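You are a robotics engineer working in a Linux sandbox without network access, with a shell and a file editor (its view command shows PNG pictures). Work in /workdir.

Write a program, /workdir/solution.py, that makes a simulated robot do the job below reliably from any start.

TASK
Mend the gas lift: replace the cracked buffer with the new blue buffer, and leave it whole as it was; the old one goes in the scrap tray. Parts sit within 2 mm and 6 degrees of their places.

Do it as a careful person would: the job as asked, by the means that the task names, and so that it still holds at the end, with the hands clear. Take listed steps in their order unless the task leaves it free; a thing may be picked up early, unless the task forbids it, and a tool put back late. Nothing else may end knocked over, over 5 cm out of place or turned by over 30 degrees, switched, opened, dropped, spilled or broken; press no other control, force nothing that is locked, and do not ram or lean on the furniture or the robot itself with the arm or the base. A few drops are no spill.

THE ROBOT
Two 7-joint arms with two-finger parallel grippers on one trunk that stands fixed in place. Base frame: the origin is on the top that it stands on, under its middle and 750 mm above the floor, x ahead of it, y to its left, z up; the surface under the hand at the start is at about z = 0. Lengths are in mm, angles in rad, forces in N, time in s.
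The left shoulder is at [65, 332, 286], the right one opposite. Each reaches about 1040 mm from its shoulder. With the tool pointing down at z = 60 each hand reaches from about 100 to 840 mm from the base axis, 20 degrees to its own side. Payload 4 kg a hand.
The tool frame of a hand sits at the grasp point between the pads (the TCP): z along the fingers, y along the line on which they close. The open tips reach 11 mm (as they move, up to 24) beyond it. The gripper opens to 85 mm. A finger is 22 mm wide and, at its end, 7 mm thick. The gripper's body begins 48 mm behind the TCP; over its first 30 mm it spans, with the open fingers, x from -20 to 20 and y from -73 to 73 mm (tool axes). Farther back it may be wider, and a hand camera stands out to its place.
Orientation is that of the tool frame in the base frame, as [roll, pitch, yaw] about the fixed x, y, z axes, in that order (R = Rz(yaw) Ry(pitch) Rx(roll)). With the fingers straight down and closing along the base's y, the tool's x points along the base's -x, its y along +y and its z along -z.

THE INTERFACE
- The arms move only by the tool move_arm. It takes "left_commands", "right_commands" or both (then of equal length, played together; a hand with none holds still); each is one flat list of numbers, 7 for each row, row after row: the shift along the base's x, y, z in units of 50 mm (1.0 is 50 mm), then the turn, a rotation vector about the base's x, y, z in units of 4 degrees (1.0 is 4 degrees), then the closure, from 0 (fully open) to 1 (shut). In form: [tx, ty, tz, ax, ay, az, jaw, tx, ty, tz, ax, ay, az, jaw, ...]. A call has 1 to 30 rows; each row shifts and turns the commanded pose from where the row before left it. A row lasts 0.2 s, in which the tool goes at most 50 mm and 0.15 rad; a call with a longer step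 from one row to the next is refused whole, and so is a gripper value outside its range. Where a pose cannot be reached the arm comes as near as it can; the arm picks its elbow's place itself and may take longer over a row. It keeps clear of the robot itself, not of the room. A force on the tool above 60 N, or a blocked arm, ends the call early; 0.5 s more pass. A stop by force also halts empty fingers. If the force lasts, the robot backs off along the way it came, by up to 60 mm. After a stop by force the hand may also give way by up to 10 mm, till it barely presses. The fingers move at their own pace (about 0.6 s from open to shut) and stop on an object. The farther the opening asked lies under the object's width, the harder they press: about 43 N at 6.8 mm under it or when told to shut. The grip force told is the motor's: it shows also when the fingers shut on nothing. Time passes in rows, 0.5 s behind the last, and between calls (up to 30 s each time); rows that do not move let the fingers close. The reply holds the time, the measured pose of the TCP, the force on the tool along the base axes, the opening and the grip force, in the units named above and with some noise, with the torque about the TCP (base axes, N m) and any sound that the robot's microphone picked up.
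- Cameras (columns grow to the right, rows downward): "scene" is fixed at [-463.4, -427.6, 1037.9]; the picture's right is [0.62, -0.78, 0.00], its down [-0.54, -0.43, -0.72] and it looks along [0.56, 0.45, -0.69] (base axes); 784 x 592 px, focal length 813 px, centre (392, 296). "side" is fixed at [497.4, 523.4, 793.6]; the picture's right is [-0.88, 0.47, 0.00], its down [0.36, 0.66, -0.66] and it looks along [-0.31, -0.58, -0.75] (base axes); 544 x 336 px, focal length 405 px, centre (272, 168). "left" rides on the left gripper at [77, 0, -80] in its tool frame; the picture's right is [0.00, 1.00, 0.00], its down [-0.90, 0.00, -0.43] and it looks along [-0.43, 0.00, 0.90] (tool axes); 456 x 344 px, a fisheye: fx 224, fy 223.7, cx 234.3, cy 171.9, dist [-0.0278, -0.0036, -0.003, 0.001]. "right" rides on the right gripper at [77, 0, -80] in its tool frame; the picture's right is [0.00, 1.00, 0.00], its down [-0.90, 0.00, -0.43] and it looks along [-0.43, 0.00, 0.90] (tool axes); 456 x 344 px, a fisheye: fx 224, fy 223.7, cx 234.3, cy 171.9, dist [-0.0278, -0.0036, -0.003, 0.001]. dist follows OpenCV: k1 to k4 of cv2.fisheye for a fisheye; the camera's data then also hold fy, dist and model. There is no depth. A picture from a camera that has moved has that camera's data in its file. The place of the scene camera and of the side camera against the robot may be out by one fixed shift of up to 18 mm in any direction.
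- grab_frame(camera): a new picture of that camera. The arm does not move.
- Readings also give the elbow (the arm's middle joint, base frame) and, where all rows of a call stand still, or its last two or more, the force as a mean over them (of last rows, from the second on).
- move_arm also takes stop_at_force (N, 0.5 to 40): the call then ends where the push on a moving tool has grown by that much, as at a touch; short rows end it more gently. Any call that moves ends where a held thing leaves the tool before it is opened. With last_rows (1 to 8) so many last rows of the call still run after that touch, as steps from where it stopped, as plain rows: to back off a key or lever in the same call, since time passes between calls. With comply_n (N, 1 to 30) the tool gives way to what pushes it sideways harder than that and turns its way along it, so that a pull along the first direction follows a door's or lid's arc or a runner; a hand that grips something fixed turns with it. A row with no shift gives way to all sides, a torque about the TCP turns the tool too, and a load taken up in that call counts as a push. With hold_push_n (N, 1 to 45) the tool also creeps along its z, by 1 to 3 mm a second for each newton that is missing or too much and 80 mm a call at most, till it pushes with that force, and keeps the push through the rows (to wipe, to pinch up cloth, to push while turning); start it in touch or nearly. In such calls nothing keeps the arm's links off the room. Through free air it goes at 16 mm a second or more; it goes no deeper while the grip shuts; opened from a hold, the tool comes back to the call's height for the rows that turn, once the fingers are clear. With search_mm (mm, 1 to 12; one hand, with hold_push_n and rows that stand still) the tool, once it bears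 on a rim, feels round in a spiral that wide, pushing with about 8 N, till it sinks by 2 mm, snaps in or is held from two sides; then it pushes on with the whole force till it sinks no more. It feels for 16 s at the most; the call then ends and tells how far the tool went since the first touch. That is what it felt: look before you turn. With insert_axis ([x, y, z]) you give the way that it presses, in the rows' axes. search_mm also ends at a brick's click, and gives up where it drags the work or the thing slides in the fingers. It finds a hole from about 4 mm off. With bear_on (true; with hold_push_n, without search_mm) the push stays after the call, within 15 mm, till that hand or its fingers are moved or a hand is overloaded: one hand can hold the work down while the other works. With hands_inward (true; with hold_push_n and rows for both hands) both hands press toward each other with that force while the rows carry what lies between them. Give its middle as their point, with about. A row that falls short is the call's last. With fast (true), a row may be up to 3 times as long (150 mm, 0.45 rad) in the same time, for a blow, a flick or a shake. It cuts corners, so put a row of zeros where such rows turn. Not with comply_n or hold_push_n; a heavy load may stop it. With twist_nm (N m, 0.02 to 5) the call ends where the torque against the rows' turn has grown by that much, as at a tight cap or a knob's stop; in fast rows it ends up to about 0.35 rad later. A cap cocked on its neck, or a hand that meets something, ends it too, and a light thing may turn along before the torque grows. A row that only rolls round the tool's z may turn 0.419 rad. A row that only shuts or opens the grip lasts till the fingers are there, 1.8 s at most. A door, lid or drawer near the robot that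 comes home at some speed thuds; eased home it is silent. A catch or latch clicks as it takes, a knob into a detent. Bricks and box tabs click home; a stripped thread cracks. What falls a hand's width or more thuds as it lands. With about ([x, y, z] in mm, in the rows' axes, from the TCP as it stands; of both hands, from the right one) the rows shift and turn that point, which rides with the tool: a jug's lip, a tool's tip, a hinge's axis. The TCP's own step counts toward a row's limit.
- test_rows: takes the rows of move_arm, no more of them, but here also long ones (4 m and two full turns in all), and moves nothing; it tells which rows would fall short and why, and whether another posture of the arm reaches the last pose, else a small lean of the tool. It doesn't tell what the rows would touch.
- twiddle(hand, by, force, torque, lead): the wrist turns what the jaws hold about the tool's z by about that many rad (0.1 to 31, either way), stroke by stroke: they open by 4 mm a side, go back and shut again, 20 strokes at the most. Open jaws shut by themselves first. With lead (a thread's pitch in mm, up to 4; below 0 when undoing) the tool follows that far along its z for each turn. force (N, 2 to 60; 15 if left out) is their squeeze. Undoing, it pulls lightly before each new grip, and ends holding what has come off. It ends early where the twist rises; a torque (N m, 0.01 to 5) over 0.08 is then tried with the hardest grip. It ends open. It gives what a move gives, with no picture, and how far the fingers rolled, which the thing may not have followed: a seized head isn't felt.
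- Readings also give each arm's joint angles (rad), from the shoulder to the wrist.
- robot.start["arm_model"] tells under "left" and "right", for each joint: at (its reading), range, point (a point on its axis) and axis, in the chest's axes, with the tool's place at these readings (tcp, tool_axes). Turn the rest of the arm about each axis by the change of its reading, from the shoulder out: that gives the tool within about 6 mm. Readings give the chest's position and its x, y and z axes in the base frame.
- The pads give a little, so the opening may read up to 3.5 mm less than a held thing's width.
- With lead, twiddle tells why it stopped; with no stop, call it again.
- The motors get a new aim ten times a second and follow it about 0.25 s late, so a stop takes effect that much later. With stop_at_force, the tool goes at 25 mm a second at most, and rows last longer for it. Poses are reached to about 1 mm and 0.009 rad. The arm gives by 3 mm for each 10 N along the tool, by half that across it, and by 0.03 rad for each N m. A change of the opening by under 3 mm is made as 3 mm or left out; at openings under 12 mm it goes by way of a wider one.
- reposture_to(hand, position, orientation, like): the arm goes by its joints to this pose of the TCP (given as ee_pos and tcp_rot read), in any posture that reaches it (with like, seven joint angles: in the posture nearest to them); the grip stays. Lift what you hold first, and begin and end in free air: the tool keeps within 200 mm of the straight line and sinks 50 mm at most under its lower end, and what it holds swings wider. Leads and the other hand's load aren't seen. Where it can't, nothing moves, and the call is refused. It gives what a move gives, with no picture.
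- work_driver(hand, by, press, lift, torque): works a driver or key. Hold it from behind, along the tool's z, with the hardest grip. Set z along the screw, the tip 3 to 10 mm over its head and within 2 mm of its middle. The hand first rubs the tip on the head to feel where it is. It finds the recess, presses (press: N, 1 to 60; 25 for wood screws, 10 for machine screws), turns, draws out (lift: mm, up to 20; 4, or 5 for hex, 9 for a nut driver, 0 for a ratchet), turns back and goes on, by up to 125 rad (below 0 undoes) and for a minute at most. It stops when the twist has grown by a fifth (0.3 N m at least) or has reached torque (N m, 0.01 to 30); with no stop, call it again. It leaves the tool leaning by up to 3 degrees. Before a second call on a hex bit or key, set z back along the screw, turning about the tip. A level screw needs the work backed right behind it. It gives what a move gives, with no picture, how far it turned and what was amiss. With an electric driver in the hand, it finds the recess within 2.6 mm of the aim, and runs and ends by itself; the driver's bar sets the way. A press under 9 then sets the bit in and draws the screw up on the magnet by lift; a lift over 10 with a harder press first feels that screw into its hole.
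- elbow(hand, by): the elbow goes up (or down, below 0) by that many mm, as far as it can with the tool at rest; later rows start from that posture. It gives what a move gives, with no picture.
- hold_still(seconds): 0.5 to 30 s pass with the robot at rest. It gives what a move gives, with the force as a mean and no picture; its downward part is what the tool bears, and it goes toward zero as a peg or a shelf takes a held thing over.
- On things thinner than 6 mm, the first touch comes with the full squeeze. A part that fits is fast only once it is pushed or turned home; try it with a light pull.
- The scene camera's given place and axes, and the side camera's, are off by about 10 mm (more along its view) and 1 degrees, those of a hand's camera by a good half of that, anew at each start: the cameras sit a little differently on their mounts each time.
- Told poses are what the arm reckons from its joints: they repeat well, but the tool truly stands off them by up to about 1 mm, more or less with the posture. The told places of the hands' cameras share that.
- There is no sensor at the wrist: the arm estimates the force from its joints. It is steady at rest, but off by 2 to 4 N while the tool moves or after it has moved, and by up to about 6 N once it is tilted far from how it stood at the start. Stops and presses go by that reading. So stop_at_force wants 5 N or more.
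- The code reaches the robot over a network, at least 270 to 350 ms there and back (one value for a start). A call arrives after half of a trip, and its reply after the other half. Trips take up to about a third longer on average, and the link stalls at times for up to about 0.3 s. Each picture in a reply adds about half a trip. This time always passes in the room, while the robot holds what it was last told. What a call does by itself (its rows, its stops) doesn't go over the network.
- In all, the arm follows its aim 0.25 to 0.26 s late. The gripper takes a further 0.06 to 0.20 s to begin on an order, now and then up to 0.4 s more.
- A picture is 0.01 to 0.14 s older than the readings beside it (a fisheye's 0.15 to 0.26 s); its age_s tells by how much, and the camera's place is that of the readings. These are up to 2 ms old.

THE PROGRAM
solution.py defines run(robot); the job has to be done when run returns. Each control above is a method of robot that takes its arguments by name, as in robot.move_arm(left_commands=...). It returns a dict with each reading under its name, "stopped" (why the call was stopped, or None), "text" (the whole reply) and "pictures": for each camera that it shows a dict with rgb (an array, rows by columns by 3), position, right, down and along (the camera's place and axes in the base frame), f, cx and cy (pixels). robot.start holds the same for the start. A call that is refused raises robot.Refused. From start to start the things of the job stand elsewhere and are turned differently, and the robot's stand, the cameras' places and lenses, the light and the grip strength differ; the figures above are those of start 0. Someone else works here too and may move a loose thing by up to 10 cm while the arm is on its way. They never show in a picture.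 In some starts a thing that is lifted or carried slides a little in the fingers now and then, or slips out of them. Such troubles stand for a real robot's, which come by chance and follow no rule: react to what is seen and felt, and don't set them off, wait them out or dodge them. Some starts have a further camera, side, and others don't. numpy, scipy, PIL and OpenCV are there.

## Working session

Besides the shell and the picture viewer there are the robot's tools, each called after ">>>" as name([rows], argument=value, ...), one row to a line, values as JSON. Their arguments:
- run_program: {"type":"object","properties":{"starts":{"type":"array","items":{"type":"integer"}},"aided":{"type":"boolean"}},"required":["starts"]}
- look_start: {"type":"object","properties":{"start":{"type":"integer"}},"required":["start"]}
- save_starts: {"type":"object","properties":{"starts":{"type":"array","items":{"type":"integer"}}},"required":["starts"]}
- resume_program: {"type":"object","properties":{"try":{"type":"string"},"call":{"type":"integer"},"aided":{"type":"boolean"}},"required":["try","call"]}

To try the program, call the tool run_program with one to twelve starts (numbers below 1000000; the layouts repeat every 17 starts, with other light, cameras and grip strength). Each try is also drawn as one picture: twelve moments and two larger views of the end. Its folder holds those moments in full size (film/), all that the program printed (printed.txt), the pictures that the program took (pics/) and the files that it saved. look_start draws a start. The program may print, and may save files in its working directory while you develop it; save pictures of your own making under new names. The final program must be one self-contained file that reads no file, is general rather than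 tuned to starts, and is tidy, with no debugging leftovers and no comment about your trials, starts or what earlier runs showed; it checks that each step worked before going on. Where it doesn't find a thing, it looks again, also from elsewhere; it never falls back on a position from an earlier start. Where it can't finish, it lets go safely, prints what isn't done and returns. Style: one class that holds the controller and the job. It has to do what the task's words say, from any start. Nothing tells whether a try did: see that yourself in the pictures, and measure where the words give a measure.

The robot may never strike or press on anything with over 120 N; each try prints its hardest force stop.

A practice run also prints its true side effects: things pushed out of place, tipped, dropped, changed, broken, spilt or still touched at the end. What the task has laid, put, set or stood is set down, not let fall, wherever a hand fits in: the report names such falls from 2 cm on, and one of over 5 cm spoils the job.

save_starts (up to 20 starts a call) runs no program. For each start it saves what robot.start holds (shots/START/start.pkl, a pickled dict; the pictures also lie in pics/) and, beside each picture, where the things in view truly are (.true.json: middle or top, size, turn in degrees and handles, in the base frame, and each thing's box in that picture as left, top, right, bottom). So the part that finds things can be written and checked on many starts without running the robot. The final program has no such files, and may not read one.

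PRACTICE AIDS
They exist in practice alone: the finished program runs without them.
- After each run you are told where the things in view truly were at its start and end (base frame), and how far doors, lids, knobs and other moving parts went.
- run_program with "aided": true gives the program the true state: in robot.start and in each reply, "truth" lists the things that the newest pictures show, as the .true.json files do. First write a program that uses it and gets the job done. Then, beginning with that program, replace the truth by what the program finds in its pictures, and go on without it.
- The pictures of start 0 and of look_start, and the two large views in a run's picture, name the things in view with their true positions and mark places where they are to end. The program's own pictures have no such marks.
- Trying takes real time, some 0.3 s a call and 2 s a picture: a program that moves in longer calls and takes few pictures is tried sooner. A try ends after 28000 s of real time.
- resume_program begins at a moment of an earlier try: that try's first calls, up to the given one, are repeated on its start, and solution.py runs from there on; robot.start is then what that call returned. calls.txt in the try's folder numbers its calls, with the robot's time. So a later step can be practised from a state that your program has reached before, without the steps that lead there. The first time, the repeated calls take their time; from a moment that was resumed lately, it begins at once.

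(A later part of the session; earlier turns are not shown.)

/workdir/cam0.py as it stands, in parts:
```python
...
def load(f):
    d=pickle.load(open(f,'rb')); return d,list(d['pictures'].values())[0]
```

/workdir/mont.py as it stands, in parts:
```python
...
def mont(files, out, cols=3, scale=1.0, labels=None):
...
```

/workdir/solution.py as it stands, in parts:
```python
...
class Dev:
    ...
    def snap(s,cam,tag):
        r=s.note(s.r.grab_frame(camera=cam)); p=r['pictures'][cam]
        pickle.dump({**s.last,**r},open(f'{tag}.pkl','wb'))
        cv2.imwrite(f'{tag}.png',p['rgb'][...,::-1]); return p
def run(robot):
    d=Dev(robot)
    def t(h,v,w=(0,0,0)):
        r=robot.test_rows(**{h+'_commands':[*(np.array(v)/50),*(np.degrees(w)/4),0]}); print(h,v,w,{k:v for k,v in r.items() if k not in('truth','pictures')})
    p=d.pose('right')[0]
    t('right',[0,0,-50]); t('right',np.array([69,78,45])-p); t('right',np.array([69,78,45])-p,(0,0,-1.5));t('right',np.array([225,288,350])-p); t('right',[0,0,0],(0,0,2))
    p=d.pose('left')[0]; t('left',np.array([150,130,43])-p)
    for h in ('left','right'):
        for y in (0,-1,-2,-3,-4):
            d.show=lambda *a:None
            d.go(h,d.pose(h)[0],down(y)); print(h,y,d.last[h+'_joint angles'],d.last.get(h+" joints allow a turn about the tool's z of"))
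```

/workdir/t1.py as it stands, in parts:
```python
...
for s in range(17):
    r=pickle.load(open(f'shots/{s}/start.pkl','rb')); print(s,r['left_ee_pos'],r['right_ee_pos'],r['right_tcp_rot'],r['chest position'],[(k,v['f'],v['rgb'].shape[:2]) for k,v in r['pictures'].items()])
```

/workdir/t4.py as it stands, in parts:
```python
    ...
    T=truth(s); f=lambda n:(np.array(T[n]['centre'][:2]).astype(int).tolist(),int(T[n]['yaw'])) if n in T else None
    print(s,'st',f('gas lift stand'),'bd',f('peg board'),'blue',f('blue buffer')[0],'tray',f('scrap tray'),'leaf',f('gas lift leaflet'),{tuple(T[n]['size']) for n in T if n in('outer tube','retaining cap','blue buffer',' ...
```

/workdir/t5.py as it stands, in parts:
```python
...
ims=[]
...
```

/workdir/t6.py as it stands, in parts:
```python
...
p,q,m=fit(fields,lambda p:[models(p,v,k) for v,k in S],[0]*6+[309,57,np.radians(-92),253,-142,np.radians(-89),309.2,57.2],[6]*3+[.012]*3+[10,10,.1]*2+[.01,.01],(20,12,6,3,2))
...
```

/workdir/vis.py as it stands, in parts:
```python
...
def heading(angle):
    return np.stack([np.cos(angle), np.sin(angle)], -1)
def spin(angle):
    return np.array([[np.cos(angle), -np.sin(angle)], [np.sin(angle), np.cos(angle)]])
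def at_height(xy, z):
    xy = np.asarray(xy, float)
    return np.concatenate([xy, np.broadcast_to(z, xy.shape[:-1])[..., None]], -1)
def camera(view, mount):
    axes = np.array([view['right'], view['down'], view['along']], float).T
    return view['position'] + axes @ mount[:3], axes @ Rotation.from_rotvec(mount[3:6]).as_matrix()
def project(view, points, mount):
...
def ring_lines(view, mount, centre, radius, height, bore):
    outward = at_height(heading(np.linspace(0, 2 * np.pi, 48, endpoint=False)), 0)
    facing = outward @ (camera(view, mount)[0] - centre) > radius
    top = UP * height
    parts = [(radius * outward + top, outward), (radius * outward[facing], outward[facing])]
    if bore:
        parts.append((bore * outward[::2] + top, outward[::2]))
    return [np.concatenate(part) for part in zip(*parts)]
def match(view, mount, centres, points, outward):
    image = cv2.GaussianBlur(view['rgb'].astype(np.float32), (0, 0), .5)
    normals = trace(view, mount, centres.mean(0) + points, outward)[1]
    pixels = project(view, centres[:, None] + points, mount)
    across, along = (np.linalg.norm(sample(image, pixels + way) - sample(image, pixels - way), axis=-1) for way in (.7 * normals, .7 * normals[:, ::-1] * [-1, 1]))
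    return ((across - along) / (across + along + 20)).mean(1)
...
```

View /workdir/v/m.png

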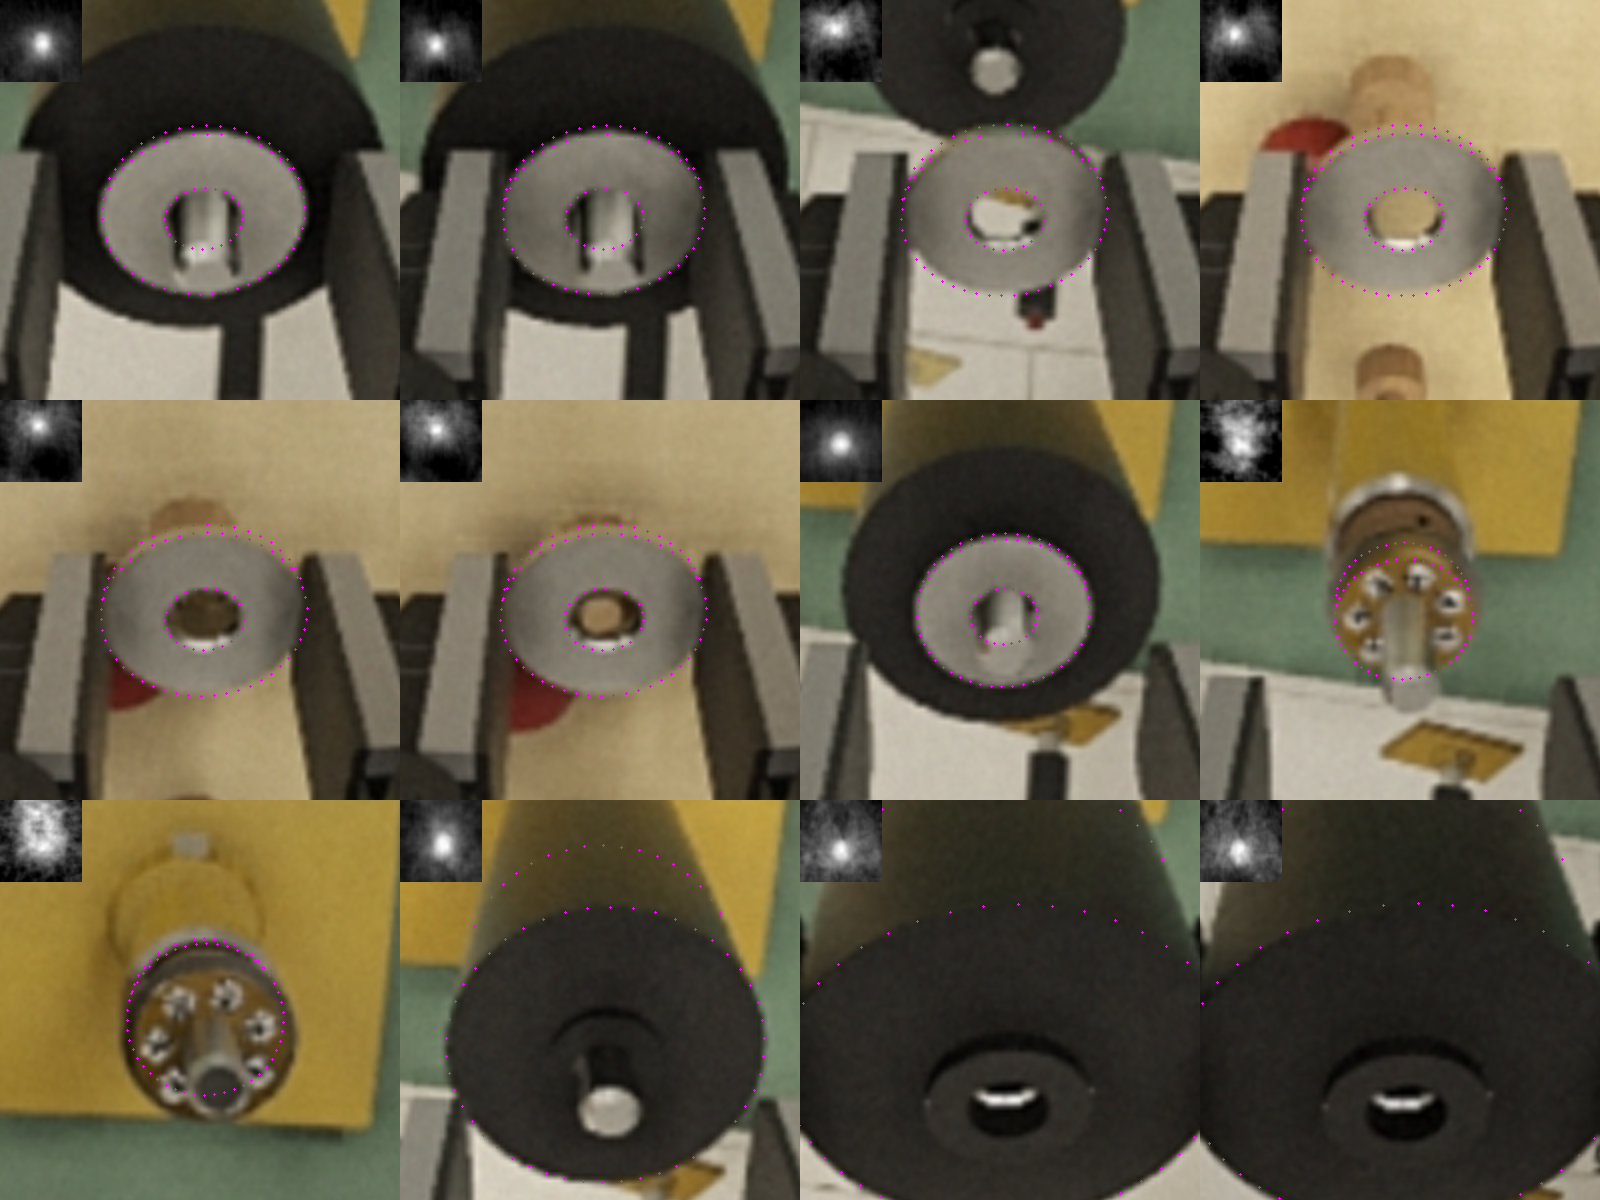

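```bash
cd /workdir && cat > t7.py <<'E'
exec(open('t6.py').read().split('print(p)')[0])
M=p[:6]; ims=[]
from scipy.ndimage import maximum_filter
def peg(v,c,r,z,r2,z2):
    a=ring_lines(v,M,c,r,z-9,0); o=at_height(heading(np.linspace(0,2*np.pi,24,endpoint=False)),0)
    return np.r_[a[0],o*r2+UP*(z2-9)],np.r_[a[1],o]
for f in ['003_start0/b0','003_start0/b1','006_start0/tw_over']:
  v=load(f'runs/{f}.pkl')[1]
  for u in [(60,-6),(0,-6),(-60,-6),(0,59),(-60,59),(60,59),(0,-63)]:
    c=at_height(p[9:11]+spin(p[11])@u,9); best=[]
    for geom in [(7,18,3,25),(7,19,3,25),(7,18,3,24),(7,17,3,25),(6.5,18,3,25),(7.5,18,3,25),(7,18,2.5,25),(7,18,3.5,25)]:
        g=np.arange(-4,4.1,.25); C=c+at_height(np.stack(np.meshgrid(g,g,indexing='ij'),-1).reshape(-1,2),0)
        s=match(v,M,C,*peg(v,c,*geom)); best.append((s.max(),C[s.argmax()]))
    print(f,u,spin(-p[11])@(best[0][1][:2]-p[9:11]),np.array([b[0] for b in best]))
    if f.endswith('b1'):
      b=best[0][1]
      im=cv2.resize(v['rgb'][...,::-1],None,fx=6,fy=6,interpolation=cv2.INTER_CUBIC)
      uv=project(v,b+peg(v,b,7,18,3,25)[0],M)
      for a in uv[::2]: cv2.circle(im,tuple(((a+.5)*6-.5).round().astype(int)),1,(255,0,255),-1)
      x,y=(uv.mean(0)*6).astype(int); ims.append(im[max(y-130,0):y+130,x-130:x+130].copy())
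mont(ims,'v/m.png',4,1,[' ']*12)
E
python3 t7.py
```

```text
003_start0/b0 (60, -6) [60.27 -5.01] [0.39 0.4  0.4  0.38 0.36 0.35 0.38 0.39]
003_start0/b0 (0, -6) [ 0.02 -5.25] [0.41 0.42 0.44 0.38 0.4  0.35 0.4  0.41]
003_start0/b0 (-60, -6) [-60.48  -5.24] [0.45 0.45 0.46 0.44 0.45 0.41 0.44 0.45]
003_start0/b0 (0, 59) [ 0.03 60.5 ] [0.36 0.37 0.38 0.33 0.35 0.35 0.36 0.36]
003_start0/b0 (-60, 59) [-60.47  60.26] [0.38 0.39 0.39 0.36 0.37 0.37 0.38 0.37]
003_start0/b0 (60, 59) [60.32 61.99] [0.02 0.03 0.02 0.02 0.02 0.02 0.02 0.03]
003_start0/b0 (0, -63) [  0.02 -62.25] [0.14 0.14 0.14 0.14 0.12 0.16 0.11 0.14]
003_start0/b1 (60, -6) [60.28 -4.76] [0.32 0.33 0.35 0.27 0.31 0.26 0.31 0.33]
003_start0/b1 (0, -6) [-0.22 -4.74] [0.36 0.36 0.39 0.31 0.33 0.28 0.33 0.37]
003_start0/b1 (-60, -6) [-60.48  -4.99] [0.41 0.43 0.44 0.35 0.39 0.37 0.4  0.4 ]
003_start0/b1 (0, 59) [ 0.03 60.25] [0.37 0.36 0.39 0.34 0.36 0.33 0.36 0.36]
003_start0/b1 (-60, 59) [-60.46  60.76] [0.36 0.34 0.36 0.33 0.36 0.32 0.36 0.36]
003_start0/b1 (60, 59) [58.29 60.54] [0.05 0.05 0.06 0.05 0.06 0.05 0.06 0.05]
003_start0/b1 (0, -63) [  0.26 -62.76] [0.17 0.17 0.17 0.17 0.15 0.16 0.14 0.13]
006_start0/tw_over (60, -6) [60.29 -4.26] [0.37 0.39 0.41 0.31 0.34 0.31 0.34 0.37]
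006_start0/tw_over (0, -6) [ 0.19 -8.76] [0.19 0.2  0.19 0.18 0.2  0.18 0.2  0.18]
006_start0/tw_over (-60, -6) [-60.46  -4.24] [0.42 0.44 0.45 0.36 0.39 0.38 0.41 0.41]
006_start0/tw_over (0, 59) [ 0.04 60.75] [0.42 0.4  0.43 0.38 0.41 0.37 0.42 0.41]
006_start0/tw_over (-60, 59) [-58.45  60.96] [0.13 0.12 0.13 0.13 0.13 0.14 0.13 0.13]
006_start0/tw_over (60, 59) [60.68 55.98] [0.08 0.08 0.09 0.08 0.07 0.08 0.09 0.08]
006_start0/tw_over (0, -63) [  0.24 -63.26] [0.14 0.14 0.13 0.14 0.13 0.16 0.14 0.14]
```

View /workdir/v/m.png

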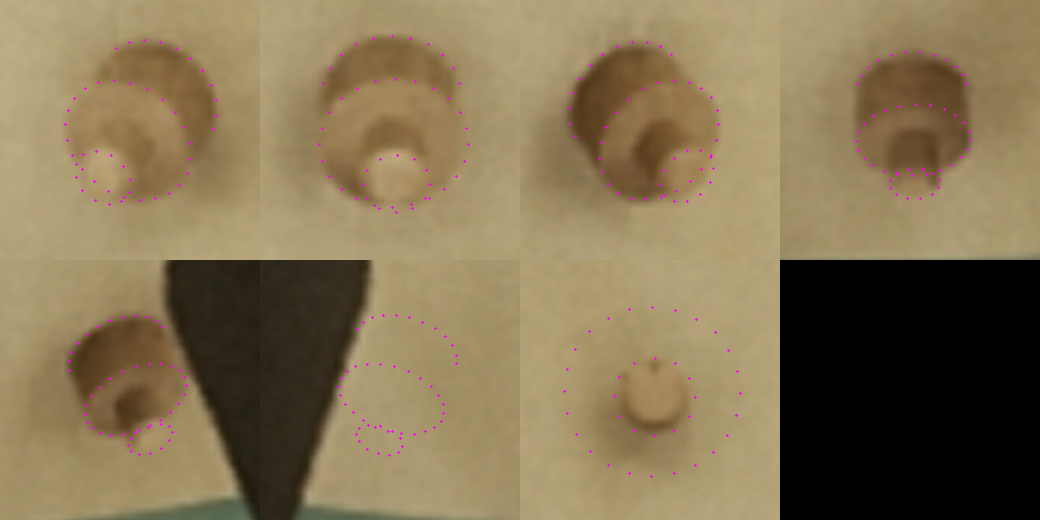

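```bash
cd /workdir && cat > core.py <<'E'
"""Mend a gas lift: strip it, swap its cracked buffer for the blue one and build it up again.

One arm does the job. A pose is (x, y, z, yaw, lean): fingers down, turned about the vertical and
leaning about the line on which they close. Lengths are in mm, angles in rad, forces in N.
"""
from types import SimpleNamespace

import cv2
import numpy as np
from scipy.optimize import least_squares
from scipy.spatial.transform import Rotation

UP = np.array([0., 0., 1.])
RISE = np.array([0., 0., 1., 0., 0.])

FULL_OPENING = 85.
FINGER = 24.                    # fingertips beyond the tool point
WRIST = 309.5                   # wrist behind the tool point
REACH = 258., 718.              # easy range of the distance from shoulder to wrist
HAND = np.array([               # spheres round the hand, in the tool frame: x, y, z, radius
    [77, 0, -80, 42], [0, 45, -55, 32], [0, -45, -55, 32], [0, 0, -110, 55], [0, 0, -175, 85]], float)

ROD_TOP = 209.
BOARD_TOP = 9.
PEG_SEAT, PEG_TOP = 18., 25.
TRAY_FLOOR = 4.
HOVER = 28.                     # gap under a part, or under the fingertips, when looking
CRUISE = 260.

# Radius, bore radius, height, seat on the rod, tool point above the underside, greatest lean.
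PARTS = {
    'cap': (10., 0., 14., 199., 26.5, .45),
    'top washer': (13., 5., 2., 196., 20.5, .15),
    'tube': (25., 0., 127., 65., 127., .3),
    'upper washer': (13., 5., 2., 188., 20.3, .15),
    'bearing': (11., 5., 6., 182., 25.5, .15),
    'lower washer': (13., 5., 2., 180., 19.5, .15),
    'cracked buffer': (11., 4.5, 18., 162., 28., .45),
    'new buffer': (11., 4.5, 18., 162., 28., .45),
}
COVERING = 'cap', 'top washer', 'tube', 'upper washer', 'bearing', 'lower washer'

# Ranges of hue, saturation and value.
COLOURS = {
    'yellow': ((35, 58), (.47, 1), (.3, 1)),
    'wood': ((28, 58), (.17, .47), (.45, 1)),
    'red': ((-15, 13), (.42, 1), (.18, 1)),
    'blue': ((200, 240), (.5, 1), (.2, 1)),
    'green': ((80, 170), (.08, .5), (.25, 1)),
}


def heading(angle):
    return np.stack([np.cos(angle), np.sin(angle)], -1)


def spin(angle):
    return np.array([[np.cos(angle), -np.sin(angle)], [np.sin(angle), np.cos(angle)]])


def at_height(xy, z):
    xy = np.asarray(xy, float)
    return np.concatenate([xy, np.broadcast_to(z, xy.shape[:-1])[..., None]], -1)


def grid(centre, span, step):
    steps = np.arange(-span, span + step / 2, step)
    return np.asarray(centre, float)[:2] + np.stack(np.meshgrid(steps, steps, indexing='ij'), -1)


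def tool_axes(pose):
    return Rotation.from_euler('ZY', pose[3:5]).as_matrix() * [-1, 1, -1]


def as_view(picture):
    return SimpleNamespace(
        rgb=picture['rgb'], eye=np.array(picture['position'], float),
        axes=np.array([picture[axis] for axis in ('right', 'down', 'along')], float).T,
        focal=np.array([picture['f'], picture.get('fy', picture['f'])]),
        middle=np.array([picture['cx'], picture['cy']]),
        dist=picture['dist'] if picture.get('model') == 'fisheye' else None)


def remounted(view, mount):
    """The view with its camera shifted and turned in its own axes."""
    return SimpleNamespace(**{**vars(view), 'eye': view.eye + view.axes @ mount[:3],
                              'axes': view.axes @ Rotation.from_rotvec(mount[3:6]).as_matrix()})


def project(view, points):
    local = (points - view.eye) @ view.axes
    radius = np.hypot(local[..., 0], local[..., 1]) + 1e-9
    angle = np.minimum(np.arctan2(radius, local[..., 2]), 1.4)
    spread = np.tan(angle) if view.dist is None else angle * np.polyval([*view.dist[::-1], 1], angle ** 2)
    return view.middle + view.focal * local[..., :2] * (spread / radius)[..., None]


def sample(image, pixels, how=cv2.INTER_CUBIC):
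    pixels = pixels.astype(np.float32)
    return cv2.remap(image, pixels[..., 0], pixels[..., 1], how)


def coloured(view, colour):
    smooth = cv2.GaussianBlur(view.rgb.astype(np.float32) / 255, (0, 0), .7)
    hsv = cv2.cvtColor(smooth, cv2.COLOR_RGB2HSV)
    hsv[..., 0] = (hsv[..., 0] + 60) % 360 - 60
    low, high = np.array(COLOURS[colour]).T
    return ((hsv >= low) & (hsv <= high)).all(-1).astype(np.float32)


def tinted(view, weights):
    return cv2.GaussianBlur(view.rgb.astype(np.float32) @ np.float32(weights), (0, 0), .6)


def colour_map(views, colour, points):
    """For each point, the share of the views that see it in this colour."""
    votes = seen = 0
    for view in views:
        pixels = project(view, points)
        votes = votes + sample(coloured(view, colour), pixels, cv2.INTER_LINEAR)
        seen = seen + sample(np.float32(view.rgb.max(-1) > 45), pixels, cv2.INTER_LINEAR)
    return np.float32(votes / np.maximum(seen, 1))


def find_square(views, thing):
    """Rough (x, y, turn) of a flat square of one colour anywhere on the table, and a score up to 1."""
    cells = grid((350, 0), 760, 4)
    shares = colour_map(views, thing.colour, at_height(cells, thing.top))
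    best = -1, None
    for turn in np.radians(np.arange(0, 90, 5)):
        beyond = abs(grid((0, 0), 180, 4) @ spin(turn)).max(-1) - thing.half.mean()
        inside, around = beyond < -4, (beyond > 6) & (beyond < 26)
        kernel = np.float32(inside / inside.sum() - around / around.sum())
        scores = cv2.filter2D(shares, -1, kernel, borderType=cv2.BORDER_CONSTANT)
        if scores.max() > best[0]:
            best = scores.max(), np.r_[cells.reshape(-1, 2)[scores.argmax()], turn]
    return best[1], best[0]


def traced(view, points, outward):
    """Pixels of points on level rims, and the rims' outward normals in the picture."""
    pixels, ahead = project(view, np.array([points, points + .1 * np.cross(UP, outward)]))
    normals = (ahead - pixels)[..., ::-1] * [-1, 1]
    return pixels, normals / np.linalg.norm(normals, axis=-1, keepdims=True)


def silhouette(view, rim, outward, bottom, top):
    facing = ((view.eye[:2] - rim) * outward).sum(1) > 0
    return traced(view, at_height(rim, np.where(facing, bottom, top)), at_height(outward, 0))


def slab_outline(view, pose, half, top):
    sides = np.repeat(heading(np.arange(4) * np.pi / 2), 24, 0)
    along = np.tile(np.linspace(-.92, .92, 24), 4)[:, None] * sides @ spin(np.pi / 2)
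    turn = spin(pose[2]).T
    return silhouette(view, pose[:2] + (sides + along) * half @ turn, sides @ turn, 0, top)


def round_outline(view, xy, radius, bottom, top):
    outward = heading(np.linspace(0, 2 * np.pi, 60, endpoint=False))
    return silhouette(view, xy + radius * outward, outward, bottom, top)


def find_edges(field, pixels, normals, reach):
    """Where the field falls most steeply along each normal, whether clearly so, and whether in view."""
    steps = np.arange(-reach - 1, reach + 1.01, .25)
    profile = sample(field, pixels[:, None] + steps[:, None] * normals[:, None])
    fall = profile[:, :-8] - profile[:, 8:]
    strength = fall.max(1)
    near_peak = abs(np.arange(fall.shape[1]) - fall.argmax(1)[:, None]) <= 6
    weight = np.maximum(fall - .6 * strength[:, None], 0) * near_peak
    offset = weight @ steps[4:-4] / (weight.sum(1) + 1e-9)
    half = np.array(field.shape[::-1]) / 2
    in_view = (abs(pixels - half) < half - 5).all(1) & (np.linalg.norm(pixels - half, axis=1) < .92 * half[0])
    clear = strength > max(12, .4 * np.percentile(strength, 80))
    return pixels + offset[:, None] * normals, clear & in_view, in_view


def fit_outlines(fields, outlines, guess, spread, reaches):
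    """Parameters that lay outlines(parameters) on the fields' edges, and the share of points that fit."""
    guess, spread = np.array(guess, float), np.array(spread, float)
    step = np.zeros(len(guess))
    for reach in reaches:
        lines = outlines(guess + step * spread)
        found = [find_edges(field, *line, reach) for field, line in zip(fields, lines)]
        targets, clear, in_view = (np.concatenate(column) for column in zip(*found))
        normals = np.concatenate([line[1] for line in lines])

        def misses(trial):
            pixels = np.concatenate([line[0] for line in outlines(guess + trial * spread)])
            return np.r_[((pixels - targets) * normals).sum(1)[clear], .3 * trial]

        result = least_squares(misses, step, loss='cauchy', f_scale=max(.4, reach / 8), max_nfev=12)
        step = result.x
    fitting = (abs(result.fun[:clear.sum()]) < 1).sum()
    return guess + step * spread, fitting / max(in_view.sum(), len(in_view) / 2)


def rim_scores(view, centres, rims):
    """How well edges in the picture follow level circles (radius, height, all round?) about each centre."""
    image = cv2.GaussianBlur(view.rgb.astype(np.float32), (0, 0), .5)
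    middle = centres.mean(0)
    points, outward = [], []
    for radius, height, all_round in rims:
        ways = at_height(heading(np.linspace(0, 2 * np.pi, 48 if radius > 6 else 24, endpoint=False)), 0)
        ways = ways[all_round | (ways @ (view.eye - middle) > radius)]
        points.append(radius * ways + height * UP)
        outward.append(ways)
    points = np.concatenate(points)
    normals = traced(view, middle + points, np.concatenate(outward))[1]
    pixels = project(view, centres[:, None] + points)
    across, along = (np.linalg.norm(sample(image, pixels + way) - sample(image, pixels - way), axis=-1)
                     for way in (.7 * normals, .7 * normals[:, ::-1] * [-1, 1]))
    return ((across - along) / (across + along + 20)).mean(1)


def match_rims(view, xy, z, rims, span):
    """The best place within span of xy for a round thing whose underside is at z, and its score."""
    for reach, step in ((span, .75), (.8, .2)):
        centres = at_height(grid(xy, reach, step).reshape(-1, 2), z)
        scores = rim_scores(view, centres, rims)
        xy = centres[scores.argmax(), :2]
    return xy, scores.max()


class GasLiftRepair:
    """Drives one arm and its camera through the repair. A step that can't be done raises RuntimeError."""

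    def __init__(self, robot):
        self.robot = robot
        self.reading = robot.start
        self.hand = None
        self.aim = None
        self.opening = FULL_OPENING
        self.mount = np.zeros(6)
        self.held = None
        self.views = []
        self.pegs = []
        self.stand = self.slab('stand', 'yellow', (1, 0, -1), (70, 70), 10.)
        self.board = self.slab('peg board', 'wood', (1, -.7, -.3), (97.5, 97.5), BOARD_TOP)
        self.tray = self.slab('scrap tray', 'red', (1, -1, 0), (55, 55), 20.)
        self.rod_offset = np.zeros(2)
        self.parts = {name: self.part(name, *sizes) for name, sizes in PARTS.items()}

    @staticmethod
    def slab(name, colour, tint, half, top):
        return SimpleNamespace(name=name, colour=colour, tint=tint, half=np.array(half, float), top=top, pose=None)

    @staticmethod
    def part(name, radius, bore, height, seat, hang, lean):
        rims = [(radius, height, True)]
        if height < 50:
            rims.append((radius, 0., False))
        if bore:
            rims.append((bore, height, True))
        return SimpleNamespace(name=name, radius=radius, height=height, seat=seat, hang=hang, lean=lean,
                               rims=rims, site=None)

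    @staticmethod
    def site(base, xy, z, pin=None):
        """A place for a part's underside. It rides on base, or lies on the table; pin is a top to clear."""
        spot = np.array(xy, float) if base is None else (xy - base.pose[:2]) @ spin(base.pose[2])
        return SimpleNamespace(base=base, spot=spot, z=z, pin=pin)

    @staticmethod
    def where(site):
        return site.spot if site.base is None else site.base.pose[:2] + spin(site.base.pose[2]) @ site.spot

    def on_rod(self, part):
        return self.site(self.stand, self.stand.pose[:2] + self.rod_offset, part.seat, ROD_TOP)

    # The arm

    def read(self, name):
        return self.reading[f'{self.hand}_{name}']

    def use_arm(self, hand):
        self.hand = hand
        start, joints = self.robot.start, self.read('joint angles')
        axes = Rotation.from_euler('xyz', self.read('tcp_rot')).as_matrix()
        self.aim = np.r_[self.read('ee_pos'), np.arctan2(-axes[0, 1], axes[1, 1]), 0.]
        self.opening = FULL_OPENING
        self.shoulder = self.shoulder_of(hand)
        away = self.aim[:2] - self.shoulder[:2]
        turned = self.aim[3] - np.arctan2(away[1], away[0]) - joints[6]
        self.untwisted = np.pi + 2 * np.pi * np.round((turned - np.pi) / (2 * np.pi))
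        view = as_view(start['pictures'][hand])
        self.tool_in_camera = (start[f'{hand}_ee_pos'] - view.eye) @ view.axes

    def shoulder_of(self, hand):
        start = self.robot.start
        point = np.array(start['arm_model'][hand]['point'])
        return start['chest position'] + np.r_[point[0, :2], point[1, 2]] @ np.array(start['chest axes'])

    def rows(self, poses):
        rows, before = [], self.aim
        for pose in poses:
            turn = Rotation.from_matrix(tool_axes(pose) @ tool_axes(before).T).as_rotvec()
            rows.append([*(pose - before)[:3] / 50, *np.degrees(turn) / 4, 1 - self.opening / FULL_OPENING])
            before = pose
        return rows

    def command(self, rows):
        return {f'{self.hand}_commands': [float(value) for row in rows for value in row]}

    def reachable(self, poses):
        return 'fall short' not in self.robot.test_rows(**self.command(self.rows(poses)))['text']

    def steps(self, goals, stride, start=None):
        poses = [self.aim if start is None else start]
        for goal in goals:
            change = goal - poses[-1]
            count = int(np.ceil(max(np.linalg.norm(change[:3]) / stride, np.linalg.norm(change[3:]) / .13, 1e-6)))
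            poses.extend(np.linspace(poses[-1], goal, count + 1)[1:])
        return poses[1:]

    def play(self, poses, **options):
        """Goes through the poses, one a row. Tells whether the arm was stopped on the way."""
        for first in range(0, len(poses), 30):
            chunk = poses[first:first + 30]
            self.reading = self.robot.move_arm(**self.command(self.rows(chunk)), **options)
            self.dev_text()  #D
            if self.reading['stopped']:
                off = [np.linalg.norm(pose[:3] - self.read('ee_pos')) for pose in chunk]
                self.aim = chunk[np.argmin(off)].copy()
                self.follow_tool()
                self.aim[2] = self.read('ee_pos')[2]
                return True
            self.aim = chunk[-1].copy()
        return False

    def follow_tool(self):
        """Takes the measured place as the commanded one where the two have parted."""
        place = np.array(self.read('ee_pos'))
        self.aim[:3] = np.where(abs(place - self.aim[:3]) > .8, place, self.aim[:3])

    def move(self, *goals, stride=35.):
        """A move through free air that ends at rest."""
        stopped = self.play(self.steps(goals, stride) + [goals[-1]] * 3)
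        if stopped and not self.holding_nothing():
            raise RuntimeError(f"the arm was stopped: {self.reading['stopped']}")
        if stopped:
            self.move(*goals[-1:], stride=stride)
        if np.linalg.norm(self.read('ee_pos') - self.aim[:3]) > 4:
            raise RuntimeError('the arm did not get to where it was sent')
        self.follow_tool()

    def holding_nothing(self):
        return self.held is not None and self.read('width') < 2 * self.held.radius - 5

    def feel_down(self, lowest, expected, force=6.):
        """Sinks till it touches, creeping past the expected heights. Tells whether it touched."""
        heights = [self.aim[2]]
        while heights[-1] > lowest:
            close = any(z - 3 < heights[-1] < z + 7 for z in expected)
            heights.append(max(lowest, heights[-1] - (1. if close else 4.)))
        poses = [self.aim + (z - self.aim[2]) * RISE for z in heights[1:]]
        return self.play(poses + poses[-1:], stop_at_force=force)

    def set_jaws(self, *openings):
        rows = [[0] * 6 + [1 - opening / FULL_OPENING] for opening in openings]
        self.reading = self.robot.move_arm(**self.command(rows))
        self.dev_text()  #D
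        self.opening = openings[-1]

    def route(self, start, goal):
        """Up, across and down, as high as the stand needs and the arm's length allows."""
        if np.linalg.norm((goal - start)[:2]) < 25 and abs(goal - start)[3:].max() < .2:
            return [goal]
        line = np.linspace(start, goal, 5)
        for pose in line:
            level = np.linalg.norm(self.wrist(pose)[:2])
            room = np.sqrt(max((REACH[1] + 4) ** 2 - level ** 2, 0)) - self.wrist(pose)[2]
            pose[2] = min(max(start[2], goal[2], CRUISE), pose[2] + max(room, 0))
        return [*line, goal]

    def travel(self, goal):
        route = self.route(self.aim, goal)
        if not self.reachable(route):
            self.dev('UNREACHABLE', self.aim, goal, self.robot.test_rows(**self.command(self.rows(route)))['text'])  #D
            raise RuntimeError('a place is out of reach')
        self.move(*route)

    # Choosing how to stand

    def wrist(self, pose):
        return pose[:3] - WRIST * tool_axes(pose)[:, 2] - self.shoulder

    def obstacles(self):
        """Upright cylinders (x, y, radius, top) that the hand has to keep clear of."""
        things = [[*self.stand.pose[:2], 27, ROD_TOP + 4]] + [[*self.where(peg), 7, PEG_TOP] for peg in self.pegs]
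        things += [[*self.where(part.site), part.radius, part.site.z + part.height + 2]
                   for part in self.parts.values() if part.site and part.site.base is not self.stand]
        return np.array(things)

    def strain(self, pose, rise, opening=0., obstacles=()):
        """A cost for working from a pose up to rise above it: zero if it is roomy and in easy reach."""
        low, high = self.wrist(pose), self.wrist(pose + rise * RISE)
        twist = pose[3] - np.arctan2(low[1], low[0]) - self.untwisted
        cost = .4 * max(REACH[0] - np.linalg.norm(low), np.linalg.norm(high) - REACH[1], 0)
        cost += 20 * max(abs(twist) - 2.45, 0)
        if len(obstacles):
            fingers = [[x, side * (opening / 2 + y), z, radius] for x in (-6, 6) for side in (-1, 1)
                       for y, z, radius in ((0, 18, 7), (4, 18, 7), (8, 0, 10))]
            spheres = np.r_[HAND, fingers]
            centres = pose[:3] + spheres[:, :3] @ tool_axes(pose).T
            beside = np.linalg.norm(centres[:, None, :2] - obstacles[:, :2], axis=-1) - obstacles[:, 2]
            gaps = np.hypot(np.maximum(beside, 0), np.maximum(centres[:, 2:] - obstacles[:, 3], 0)) - spheres[:, 3:]
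            cost += .5 * max(6 - gaps.min(), 0)
        return cost

    @staticmethod
    def grasp_pose(part, xy, z, yaw, lean):
        """The pose that holds a part whose underside is at z, the fingertips as low whatever the lean."""
        height = z + part.hang - FINGER * (1 - np.cos(lean)) + 11 * abs(np.sin(lean))
        return np.r_[xy + 18 * np.sin(lean) * heading(yaw), height, yaw, lean]

    @staticmethod
    def lift_at(part, site):
        """How far the hand hovers above its grasp at a site."""
        return max(site.pin or 0, site.z + min(part.height, 10)) - site.z + HOVER

    @staticmethod
    def opening_for(part):
        return 2 * part.radius + max(11, .8 * part.radius)

    def grasps(self, part, site, lean):
        """(cost, pose) of the grasps at a site with this lean, the best first."""
        xy, obstacles = self.where(site), self.obstacles()
        obstacles = obstacles[np.linalg.norm(obstacles[:, :2] - xy, axis=1) > 6]
        choices = []
        for turn in np.radians(np.arange(-300, 301, 12)):
            pose = self.grasp_pose(part, xy, site.z, self.work_yaw + turn, lean)
            strain = self.strain(pose, self.lift_at(part, site), self.opening_for(part), obstacles)
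            choices.append((strain + .5 * abs(turn), pose))
        return sorted(choices, key=lambda choice: choice[0])

    def plan(self, part, targets):
        """The target, and the poses at both ends, of the easiest way to bring a part to one of the targets."""
        plans = []
        for lean in sorted(np.arange(-6, 7) * .075, key=abs):
            if abs(lean) > part.lean + 1e-6 or any(plan[0] < 8 * abs(lean) for plan in plans[:-3]):
                continue
            starts = self.grasps(part, part.site, lean)[:2]
            plans += [(first + second + 8 * abs(lean), target, start, end) for target in targets
                      for second, end in self.grasps(part, target, lean)[:2] for first, start in starts]
        for cost, target, start, end in sorted(plans, key=lambda plan: plan[0])[:25]:
            above_start = start + self.lift_at(part, part.site) * RISE
            above_end = end + self.lift_at(part, target) * RISE
            if self.reachable([*self.route(self.aim, above_start), start,
                               *self.route(above_start, above_end), end]):
                self.dev('plan', part.name, cost, start, end)  #D
                return target, start, end
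            self.dev('plan refused', cost, start, end)  #D
        raise RuntimeError(f'there is no way to carry the {part.name}')

    # Seeing

    def look(self):
        view = as_view(self.robot.grab_frame(camera=self.hand)['pictures'][self.hand])
        self.dev_picture()  #D
        view.tool = view.eye + view.axes @ self.tool_in_camera
        return remounted(view, self.mount)

    def survey(self):
        """Finds the stand, the board and the tray roughly, from higher up if the first pictures don't do."""
        views = [as_view(self.robot.start['pictures'][name]) for name in ('left', 'right', 'scene')]
        for attempt in range(2):
            scores = {}
            for thing in (self.stand, self.board, self.tray):
                thing.pose, scores[thing.name] = find_square(views, thing)
            self.dev('survey', scores)  #D
            if min(scores.values()) > .45:
                return
            views = []
            for hand in ('left', 'right'):
                self.use_arm(hand)
                self.move(np.r_[self.shoulder[0] + 330, .6 * self.shoulder[1], 480, self.aim[3], 0])
                views.append(self.look())
        raise RuntimeError(f'the {min(scores, key=scores.get)} was not found')

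    def choose_arm(self):
        """Takes the arm with the most reach to spare, and puts the other one aside."""
        places = ((self.stand, 190, 0), (self.stand, 360, 0), (self.board, 40, 0), (self.tray, 35, 90))

        def spare(hand):
            lengths = [(np.linalg.norm(np.r_[thing.pose[:2], z + WRIST] - self.shoulder_of(hand)), allowance)
                       for thing, z, allowance in places]
            return min(min(length - REACH[0], REACH[1] - length) + allowance for length, allowance in lengths)

        idle, working = sorted(('left', 'right'), key=spare)
        self.dev('arm', working, spare(working), spare(idle))  #D
        self.use_arm(idle)
        outward = np.sign(self.shoulder[1])
        away = self.aim[:2] - self.shoulder[:2]
        bearing = np.arctan2(away[1], away[0])
        self.move(self.aim + (480 - self.aim[2]) * RISE,
                  *(np.r_[self.shoulder[:2] + 280 * heading(angle), 480, self.aim[3] + angle - bearing, 0]
                    for angle in np.linspace(bearing, 1.1 * outward, 4)), stride=45)
        self.use_arm(working)
        pegs = self.board.pose[:2] + grid((0, 0), 60, 60).reshape(-1, 2)

        def strain(yaw):
            return (3 * self.strain(np.r_[self.stand.pose[:2], 200, yaw, 0], 0) + .05 * abs(yaw - self.aim[3])
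                    + np.mean([self.strain(np.r_[xy, 40, yaw, 0], 0, 36, self.obstacles()) for xy in pegs]))

        self.work_yaw = min(self.aim[3] + np.arange(-3.2, 3.3, .1), key=strain)

    def calibrate(self):
        """Finds how the camera truly sits on the hand, by looking at the stand and the board from all sides."""
        away = self.stand.pose[:2] - self.shoulder[:2]
        inward = np.sign(np.arctan2(away[1], away[0]) + self.untwisted - self.work_yaw)
        views = []
        for turn, ahead, z in ((0, 30, 340), (1, 40, 290), (2, 0, 265), (2, 65, 250), (1, 0, 265), (0, 65, 250),
                               (0, 0, 265)):
            yaw = self.work_yaw + inward * turn
            goal = np.r_[self.stand.pose[:2] + ahead * heading(yaw), z, yaw, 0]
            if self.reachable(self.route(self.aim, goal)):
                self.travel(goal)
                views.append(self.look())
                if len(views) == 1:
                    self.stand.pose = find_square(views, self.stand)[0]
        self.board.pose = find_square(views[:1], self.board)[0]
        self.stand.pose, self.board.pose = (find_square(views, thing)[0] for thing in (self.stand, self.board))

        def outlines(values):
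            lines = []
            for view in (remounted(view, values[:6]) for view in views):
                lines += [slab_outline(view, values[6:9], self.stand.half, self.stand.top),
                          slab_outline(view, values[9:12], values[12:14], self.board.top),
                          round_outline(view, values[6:8] + values[14:], cap.radius, cap.seat, cap.seat + 13.5)]
            return lines

        cap = self.parts['cap']
        fields = [tinted(view, tint) for view in views for tint in (self.stand.tint, self.board.tint, (1, -1, 0))]
        guess = np.r_[np.zeros(6), self.stand.pose, self.board.pose, self.board.half, 0, 0]
        spread = [6] * 3 + [.012] * 3 + [10, 10, .1] * 2 + [3, 3, 1, 1]
        values, share = fit_outlines(fields, outlines, guess, spread, (20, 14, 10, 6, 3, 2))
        self.dev('calibration', len(views), share, values[:3], 1000 * values[3:6], values[6:])  #D
        if len(views) < 4 or share < .5:
            raise RuntimeError('the stand and the board could not be measured')
        self.mount, self.stand.pose, self.board.pose, self.board.half = np.split(values[:14], [6, 9, 12])
        self.views = [remounted(view, self.mount) for view in views]
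        self.track(self.stand, self.views[-1])
        rod = fit_outlines(fields[-1:], lambda xy: [round_outline(self.views[-1], xy, cap.radius, cap.seat,
                                                                  cap.seat + 13.5)], values[6:8], [3, 3], (4, 2))[0]
        self.rod_offset = rod - self.stand.pose[:2]
        self.dev('rod offset', self.rod_offset)  #D
        for name in (*COVERING, 'cracked buffer'):
            self.parts[name].site = self.on_rod(self.parts[name])

    def track(self, thing, view):
        """Updates the pose of the stand, the board or the tray from a view. Tells whether it was seen."""
        if thing is self.tray:
            pose, score = find_square([view], thing)
            self.dev('track tray', pose, score)  #D
            if score > .55:
                thing.pose = pose
            return score > .55
        field, guess = tinted(view, thing.tint), thing.pose
        for attempt in range(2):
            pose, share = fit_outlines([field], lambda pose: [slab_outline(view, pose, thing.half, thing.top)],
                                       guess, [10, 10, .1], (10, 5, 2))
            self.dev('track', thing.name, pose - thing.pose, share)  #D
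            if share > .4:
                thing.pose = pose
                return True
            guess = find_square([view], thing)[0]
            guess[2] += np.round((thing.pose[2] - guess[2]) / (np.pi / 2)) * np.pi / 2
        return False

    def overlook(self, xy, z):
        """A view down on a place, from a pose within easy reach near it."""
        choices = [np.r_[cell, z, self.work_yaw + turn, 0] for cell in grid(xy, 120, 20).reshape(-1, 2)
                   for turn in (0, -.6, .6)]

        def cost(pose):
            off_centre = np.linalg.norm(pose[:2] - 15 * heading(pose[3]) - xy)
            return self.strain(pose, 0, 40, self.obstacles()) + off_centre / 40 + abs(pose[3] - self.work_yaw)

        for pose in sorted(choices, key=cost)[:40:4]:
            if self.reachable(self.route(self.aim, pose)):
                self.travel(pose)
                return self.look()
        raise RuntimeError('a place to look at is out of reach')

    def map_board(self):
        """Finds the pegs and the new buffer."""
        view = self.overlook(self.board.pose[:2], 130)
        self.views.append(view)
        if not self.track(self.board, view):
            raise RuntimeError('the peg board was not found')
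        rims = [(7, 0, False), (7, PEG_SEAT - BOARD_TOP, True), (3, PEG_TOP - BOARD_TOP - 1, True)]
        cells = self.board.pose[:2] + grid((0, 0), 84, 1.5).reshape(-1, 2) @ spin(self.board.pose[2]).T
        scores = rim_scores(view, at_height(cells, BOARD_TOP), rims)
        for _ in range(8):
            xy, score = match_rims(view, cells[scores.argmax()], BOARD_TOP, rims, 1.5)
            scores[np.linalg.norm(cells - xy, axis=1) < 20] = -1
            blue = colour_map([view], 'blue', at_height(grid(xy, 4, 2), PEG_SEAT)).mean()
            self.dev('peg', self.site(self.board, xy, 0).spot, score, blue)  #D
            if score > .24 and blue < .3:
                self.pegs.append(self.site(self.board, xy, PEG_SEAT, PEG_TOP))
        self.find_new_buffer(view)

    def find_new_buffer(self, view):
        part = self.parts['new buffer']
        cells = grid(self.board.pose, 260, 2)
        shares = colour_map([view], 'blue', at_height(cells, BOARD_TOP + 12))
        distance = np.linalg.norm(grid((0, 0), 30, 2), axis=-1)
        inside, around = distance < part.radius, distance > part.radius + 11
        scores = cv2.filter2D(shares, -1, np.float32(inside / inside.sum() - 3 * around / around.sum()))
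        xy = cells.reshape(-1, 2)[scores.argmax()]
        self.dev('new buffer', xy, scores.max())  #D
        if scores.max() < .4:
            raise RuntimeError('the new buffer was not found')
        part.site = self.site(self.board, match_rims(view, xy, BOARD_TOP, part.rims, 5)[0], BOARD_TOP)

    # Places for parts

    def parking(self, part):
        """Free places where a part can wait: pegs for washers, the table for the tube, else the bare board."""
        things = self.obstacles()

        def room(xy, others=things):
            return (np.linalg.norm(others[:, :2] - xy, axis=1) - others[:, 2]).min()

        if 'washer' in part.name:
            others = things[1 + len(self.pegs):]
            return [peg for peg in self.pegs if room(self.where(peg), others) > part.radius + 4]
        if part.name == 'tube':
            return self.free_table(part)
        cells = self.board.pose[:2] + grid((0, 0), 70, 10).reshape(-1, 2) @ spin(self.board.pose[2]).T
        return self.best_of(self.board, BOARD_TOP, 40, cells, [
            self.strain(np.r_[xy, 35, self.work_yaw, 0], 40) + .2 * max(42 - room(xy), 0) for xy in cells])

    def free_table(self, part):
        cells = grid(self.stand.pose, 480, 5)
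        green = np.max([colour_map([view], 'green', at_height(cells, 0)) for view in self.views], 0) > .5
        green = cv2.morphologyEx(np.uint8(green), cv2.MORPH_CLOSE, np.ones((2, 2), np.uint8))
        room = 5 * cv2.distanceTransform(np.pad(green, 1), cv2.DIST_L2, 5)[1:-1:4, 1:-1:4].ravel()
        cells = cells[::4, ::4].reshape(-1, 2)[room > 55]
        costs = [self.strain(np.r_[xy, part.hang, self.work_yaw, 0], 230) + .06 * max(115 - free, 0)
                 + .03 * max(240 - np.linalg.norm(xy - self.shoulder[:2]), 0)
                 + .003 * np.linalg.norm(xy - self.stand.pose[:2]) for xy, free in zip(cells, room[room > 55])]
        return self.best_of(None, 0., 70, cells, costs)

    def best_of(self, base, z, apart, cells, costs):
        """Sites at the cheapest few cells that lie well apart."""
        chosen = []
        for index in np.argsort(costs):
            if len(chosen) < 3 and costs[index] < min(costs) + 1.5 and all(
                    np.linalg.norm(cells[index] - xy) > apart for xy in chosen):
                chosen.append(cells[index])
        self.dev('sites', np.array(chosen), min(costs))  #D
        return [self.site(base, xy, z) for xy in chosen]

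    # Handling

    def sight(self, part, site, view):
        """Where a part lies that is expected at a site, or None."""
        if site.base is not None and not self.track(site.base, view):
            return None
        xy, score = match_rims(view, self.where(site), site.z, part.rims, 4.5)
        self.dev('sight', part.name, xy - self.where(site), score)  #D
        if site.base is self.stand:
            return self.where(site)
        return xy if score > .15 else None

    def pick(self, part, pose):
        site = part.site
        self.opening = self.opening_for(part)
        self.travel(pose + self.lift_at(part, site) * RISE)
        xy = self.sight(part, site, self.look())
        if xy is None:
            raise RuntimeError(f'the {part.name} is not where it was')
        pose = self.grasp_pose(part, xy, site.z, *pose[3:])
        self.play(self.steps([pose + (self.aim[2] - pose[2] - 8) * RISE], 10))
        if self.feel_down(pose[2], [pose[2] - 4]):
            self.dev('touched', self.aim[2] - pose[2])  #D
            if self.aim[2] > pose[2] + 3:
                raise RuntimeError(f'something is in the way of the {part.name}')
            self.play([self.aim + 1.3 * RISE])
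        width = 2 * part.radius
        self.set_jaws(*np.repeat(width + np.array([6, 2.5, -1, -7]), [2, 2, 3, 4]))
        self.dev('grip', part.name, self.read('width'), self.read('force'), self.read('ee_pos') - pose[:3])  #D
        if not -3.5 < self.read('width') - width < 1.5:
            raise RuntimeError(f'the {part.name} was not gripped')
        self.held, self.hang = part, self.aim[2] - site.z
        start = self.aim
        if part.name == 'tube' and site.base is self.stand:
            self.free_tube()
        else:
            self.play(self.steps([start + 16 * RISE], 1))
            self.dev('lifted', self.read('force'), self.read('ee_pos') - self.aim[:3])  #D
        self.move(start + self.lift_at(part, site) * RISE, stride=8)
        part.site = None

    def washer_clings(self):
        """Whether a bright rim shows in the hole of the lifted tube."""
        view, tube = self.look(), self.held
        xy = match_rims(view, view.tool[:2], view.tool[2] - self.hang, tube.rims, 4.5)[0]
        hole = at_height(grid(xy, 3, .5), view.tool[2] - self.hang + tube.height + 4)
        face = at_height(grid(xy - 16 * heading(self.aim[3]), 3, .5), hole[0, 0, 2] - 4)
        grey = tinted(view, (1 / 3,) * 3)
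        glint = sample(grey, project(view, hole)).max() - np.median(sample(grey, project(view, face)))
        self.dev('glint', glint)  #D
        return glint > 25

    def free_tube(self):
        """Lifts the tube a little. While the greasy washer clings in it, it is kept low over the rod."""
        seated = self.aim
        for _ in range(40):
            self.move(seated + 29 * RISE, stride=4)
            if not self.washer_clings():
                return
            self.feel_down(seated[2] + 10, [seated[2] + 18])
            self.reading = self.robot.hold_still(seconds=25)
            self.dev_text()  #D
        raise RuntimeError('the upper washer stays in the tube')

    def put(self, part, site, pose):
        pose = pose.copy()
        pose[2] = site.z + self.hang
        self.travel(pose + self.lift_at(part, site) * RISE)
        view = self.look()
        if site.base is not None and not self.track(site.base, view):
            raise RuntimeError(f'the {site.base.name} was not found')
        nominal = view.tool[:2] - 18 * np.sin(pose[4]) * heading(pose[3])
        xy, score = match_rims(view, nominal, view.tool[2] - self.hang, part.rims, 4.5)
        self.dev('in hand', part.name, (xy - nominal) @ spin(pose[3]), score, self.read('width'))  #D
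        if site.base is self.stand: self.dev('rod', match_rims(view, self.where(site), ROD_TOP, [(3.5, 0, True), (4, -1, False)], 3), self.where(site))  #D
        pose[:2] = self.where(site) + view.tool[:2] - xy
        entry = (site.pin or site.z) + self.hang - (125 if part.name == 'tube' and site.pin else 0)
        self.play(self.steps([pose + (self.aim[2] - pose[2] - 8) * RISE], 10))
        touched = self.feel_down(pose[2] - 5, [entry, pose[2]])
        self.dev('down', touched, self.aim[2] - pose[2], self.aim[2] - entry, self.read('force'))  #D
        if part.name == 'cap' and site.pin:
            self.feel_down(pose[2] - 16, [pose[2] + z for z in (8, 0, -8, -16)], 40)
            self.dev('pressed', self.aim[2] - pose[2], self.read('force'))  #D
        elif touched and pose[2] + 2 < self.aim[2] < entry - 3:
            touched = self.feel_down(pose[2] - 10, [pose[2] + 8, pose[2], pose[2] - 8], 15)
            self.dev('pushed', touched, self.aim[2] - pose[2], self.read('force'))  #D
        if not touched or abs(self.aim[2] - pose[2]) > 2.5:
            raise RuntimeError(f'the {part.name} did not go to its place')
        self.set_jaws(*np.repeat([2 * part.radius + 3, self.opening_for(part)], 3))
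        self.held, part.site = None, site
        self.move(self.aim + self.lift_at(part, site) * RISE, stride=10)
        if site.base is not self.tray and self.sight(part, site, self.look()) is None:
            raise RuntimeError(f'the {part.name} is not where it was put')

    def carry(self, part, targets):
        target, start, end = self.plan(part, targets)
        self.pick(part, start)
        self.put(part, target, end)

    # The job

    def mend(self):
        self.survey()
        self.choose_arm()
        self.calibrate()
        self.map_board()
        for name in COVERING:
            self.carry(self.parts[name], self.parking(self.parts[name]))
        self.carry(self.parts['cracked buffer'], [self.site(self.tray, self.tray.pose[:2], TRAY_FLOOR, 30.)])
        for name in ('new buffer', *COVERING[::-1]):
            self.carry(self.parts[name], [self.on_rod(self.parts[name])])
        self.move(self.aim + 60 * RISE)

    def run(self):
        try:
            self.mend()
            print('The gas lift is mended.')
        except (RuntimeError, self.robot.Refused) as trouble:
            print(f'Not done: {trouble}.')


def run(robot):
    GasLiftRepair(robot).run()
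E
cat > devtail.py <<'E'

np.set_printoptions(precision=2, suppress=True, linewidth=200)
class _Dev(GasLiftRepair):
    n = 0
    def dev(self, *a):
        def f(x):
            if isinstance(x, (float, np.floating)): return '%.2f' % x
            if isinstance(x, np.ndarray): return '[' + ' '.join('%.2f' % v for v in x.ravel()) + ']'
            if isinstance(x, tuple): return ' '.join(f(v) for v in x)
            if isinstance(x, dict): return ' '.join(k + ' ' + f(v) for k, v in x.items())
            return str(x)
        with open('log.txt', 'a') as o: o.write('%.0f p%d ' % (self.reading['time_s'], self.n) + ' '.join(f(x) for x in a) + '\n')
    def dev_picture(self):
        self.n += 1
        with open('poses.txt', 'a') as o: o.write(repr((self.n, self.hand, self.mount.tolist(), self.aim.tolist(), getattr(self, 'hang', 0), self.held.name if self.held else None, self.read('joint angles'), self.read('elbow'))) + '\n')
    def dev_text(self):
        for l in self.reading['text'].split('\n'):
            if not l.startswith(('left_', 'right_', 'chest', 'time_s', 'left joints', 'right joints', 'stops so far')) and 'as much as was asked' not in l and l.strip(): self.dev('TEXT', l[:160])
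def run(robot):
    j = _Dev(robot); j.run(); j.dev('END')
E
cat > build.py <<'E'
import sys
src=open('core.py').read()
if sys.argv[1:]==['final']:
    out=''.join(l for l in src.splitlines(True) if not l.rstrip().endswith('#D'))
else:
    out=src+open('devtail.py').read()+(open(sys.argv[1]).read() if sys.argv[1:] else '')
compile(out,'solution.py','exec'); open('solution.py','w').write(out)
E
python3 build.py
```

```text
(no output)
```

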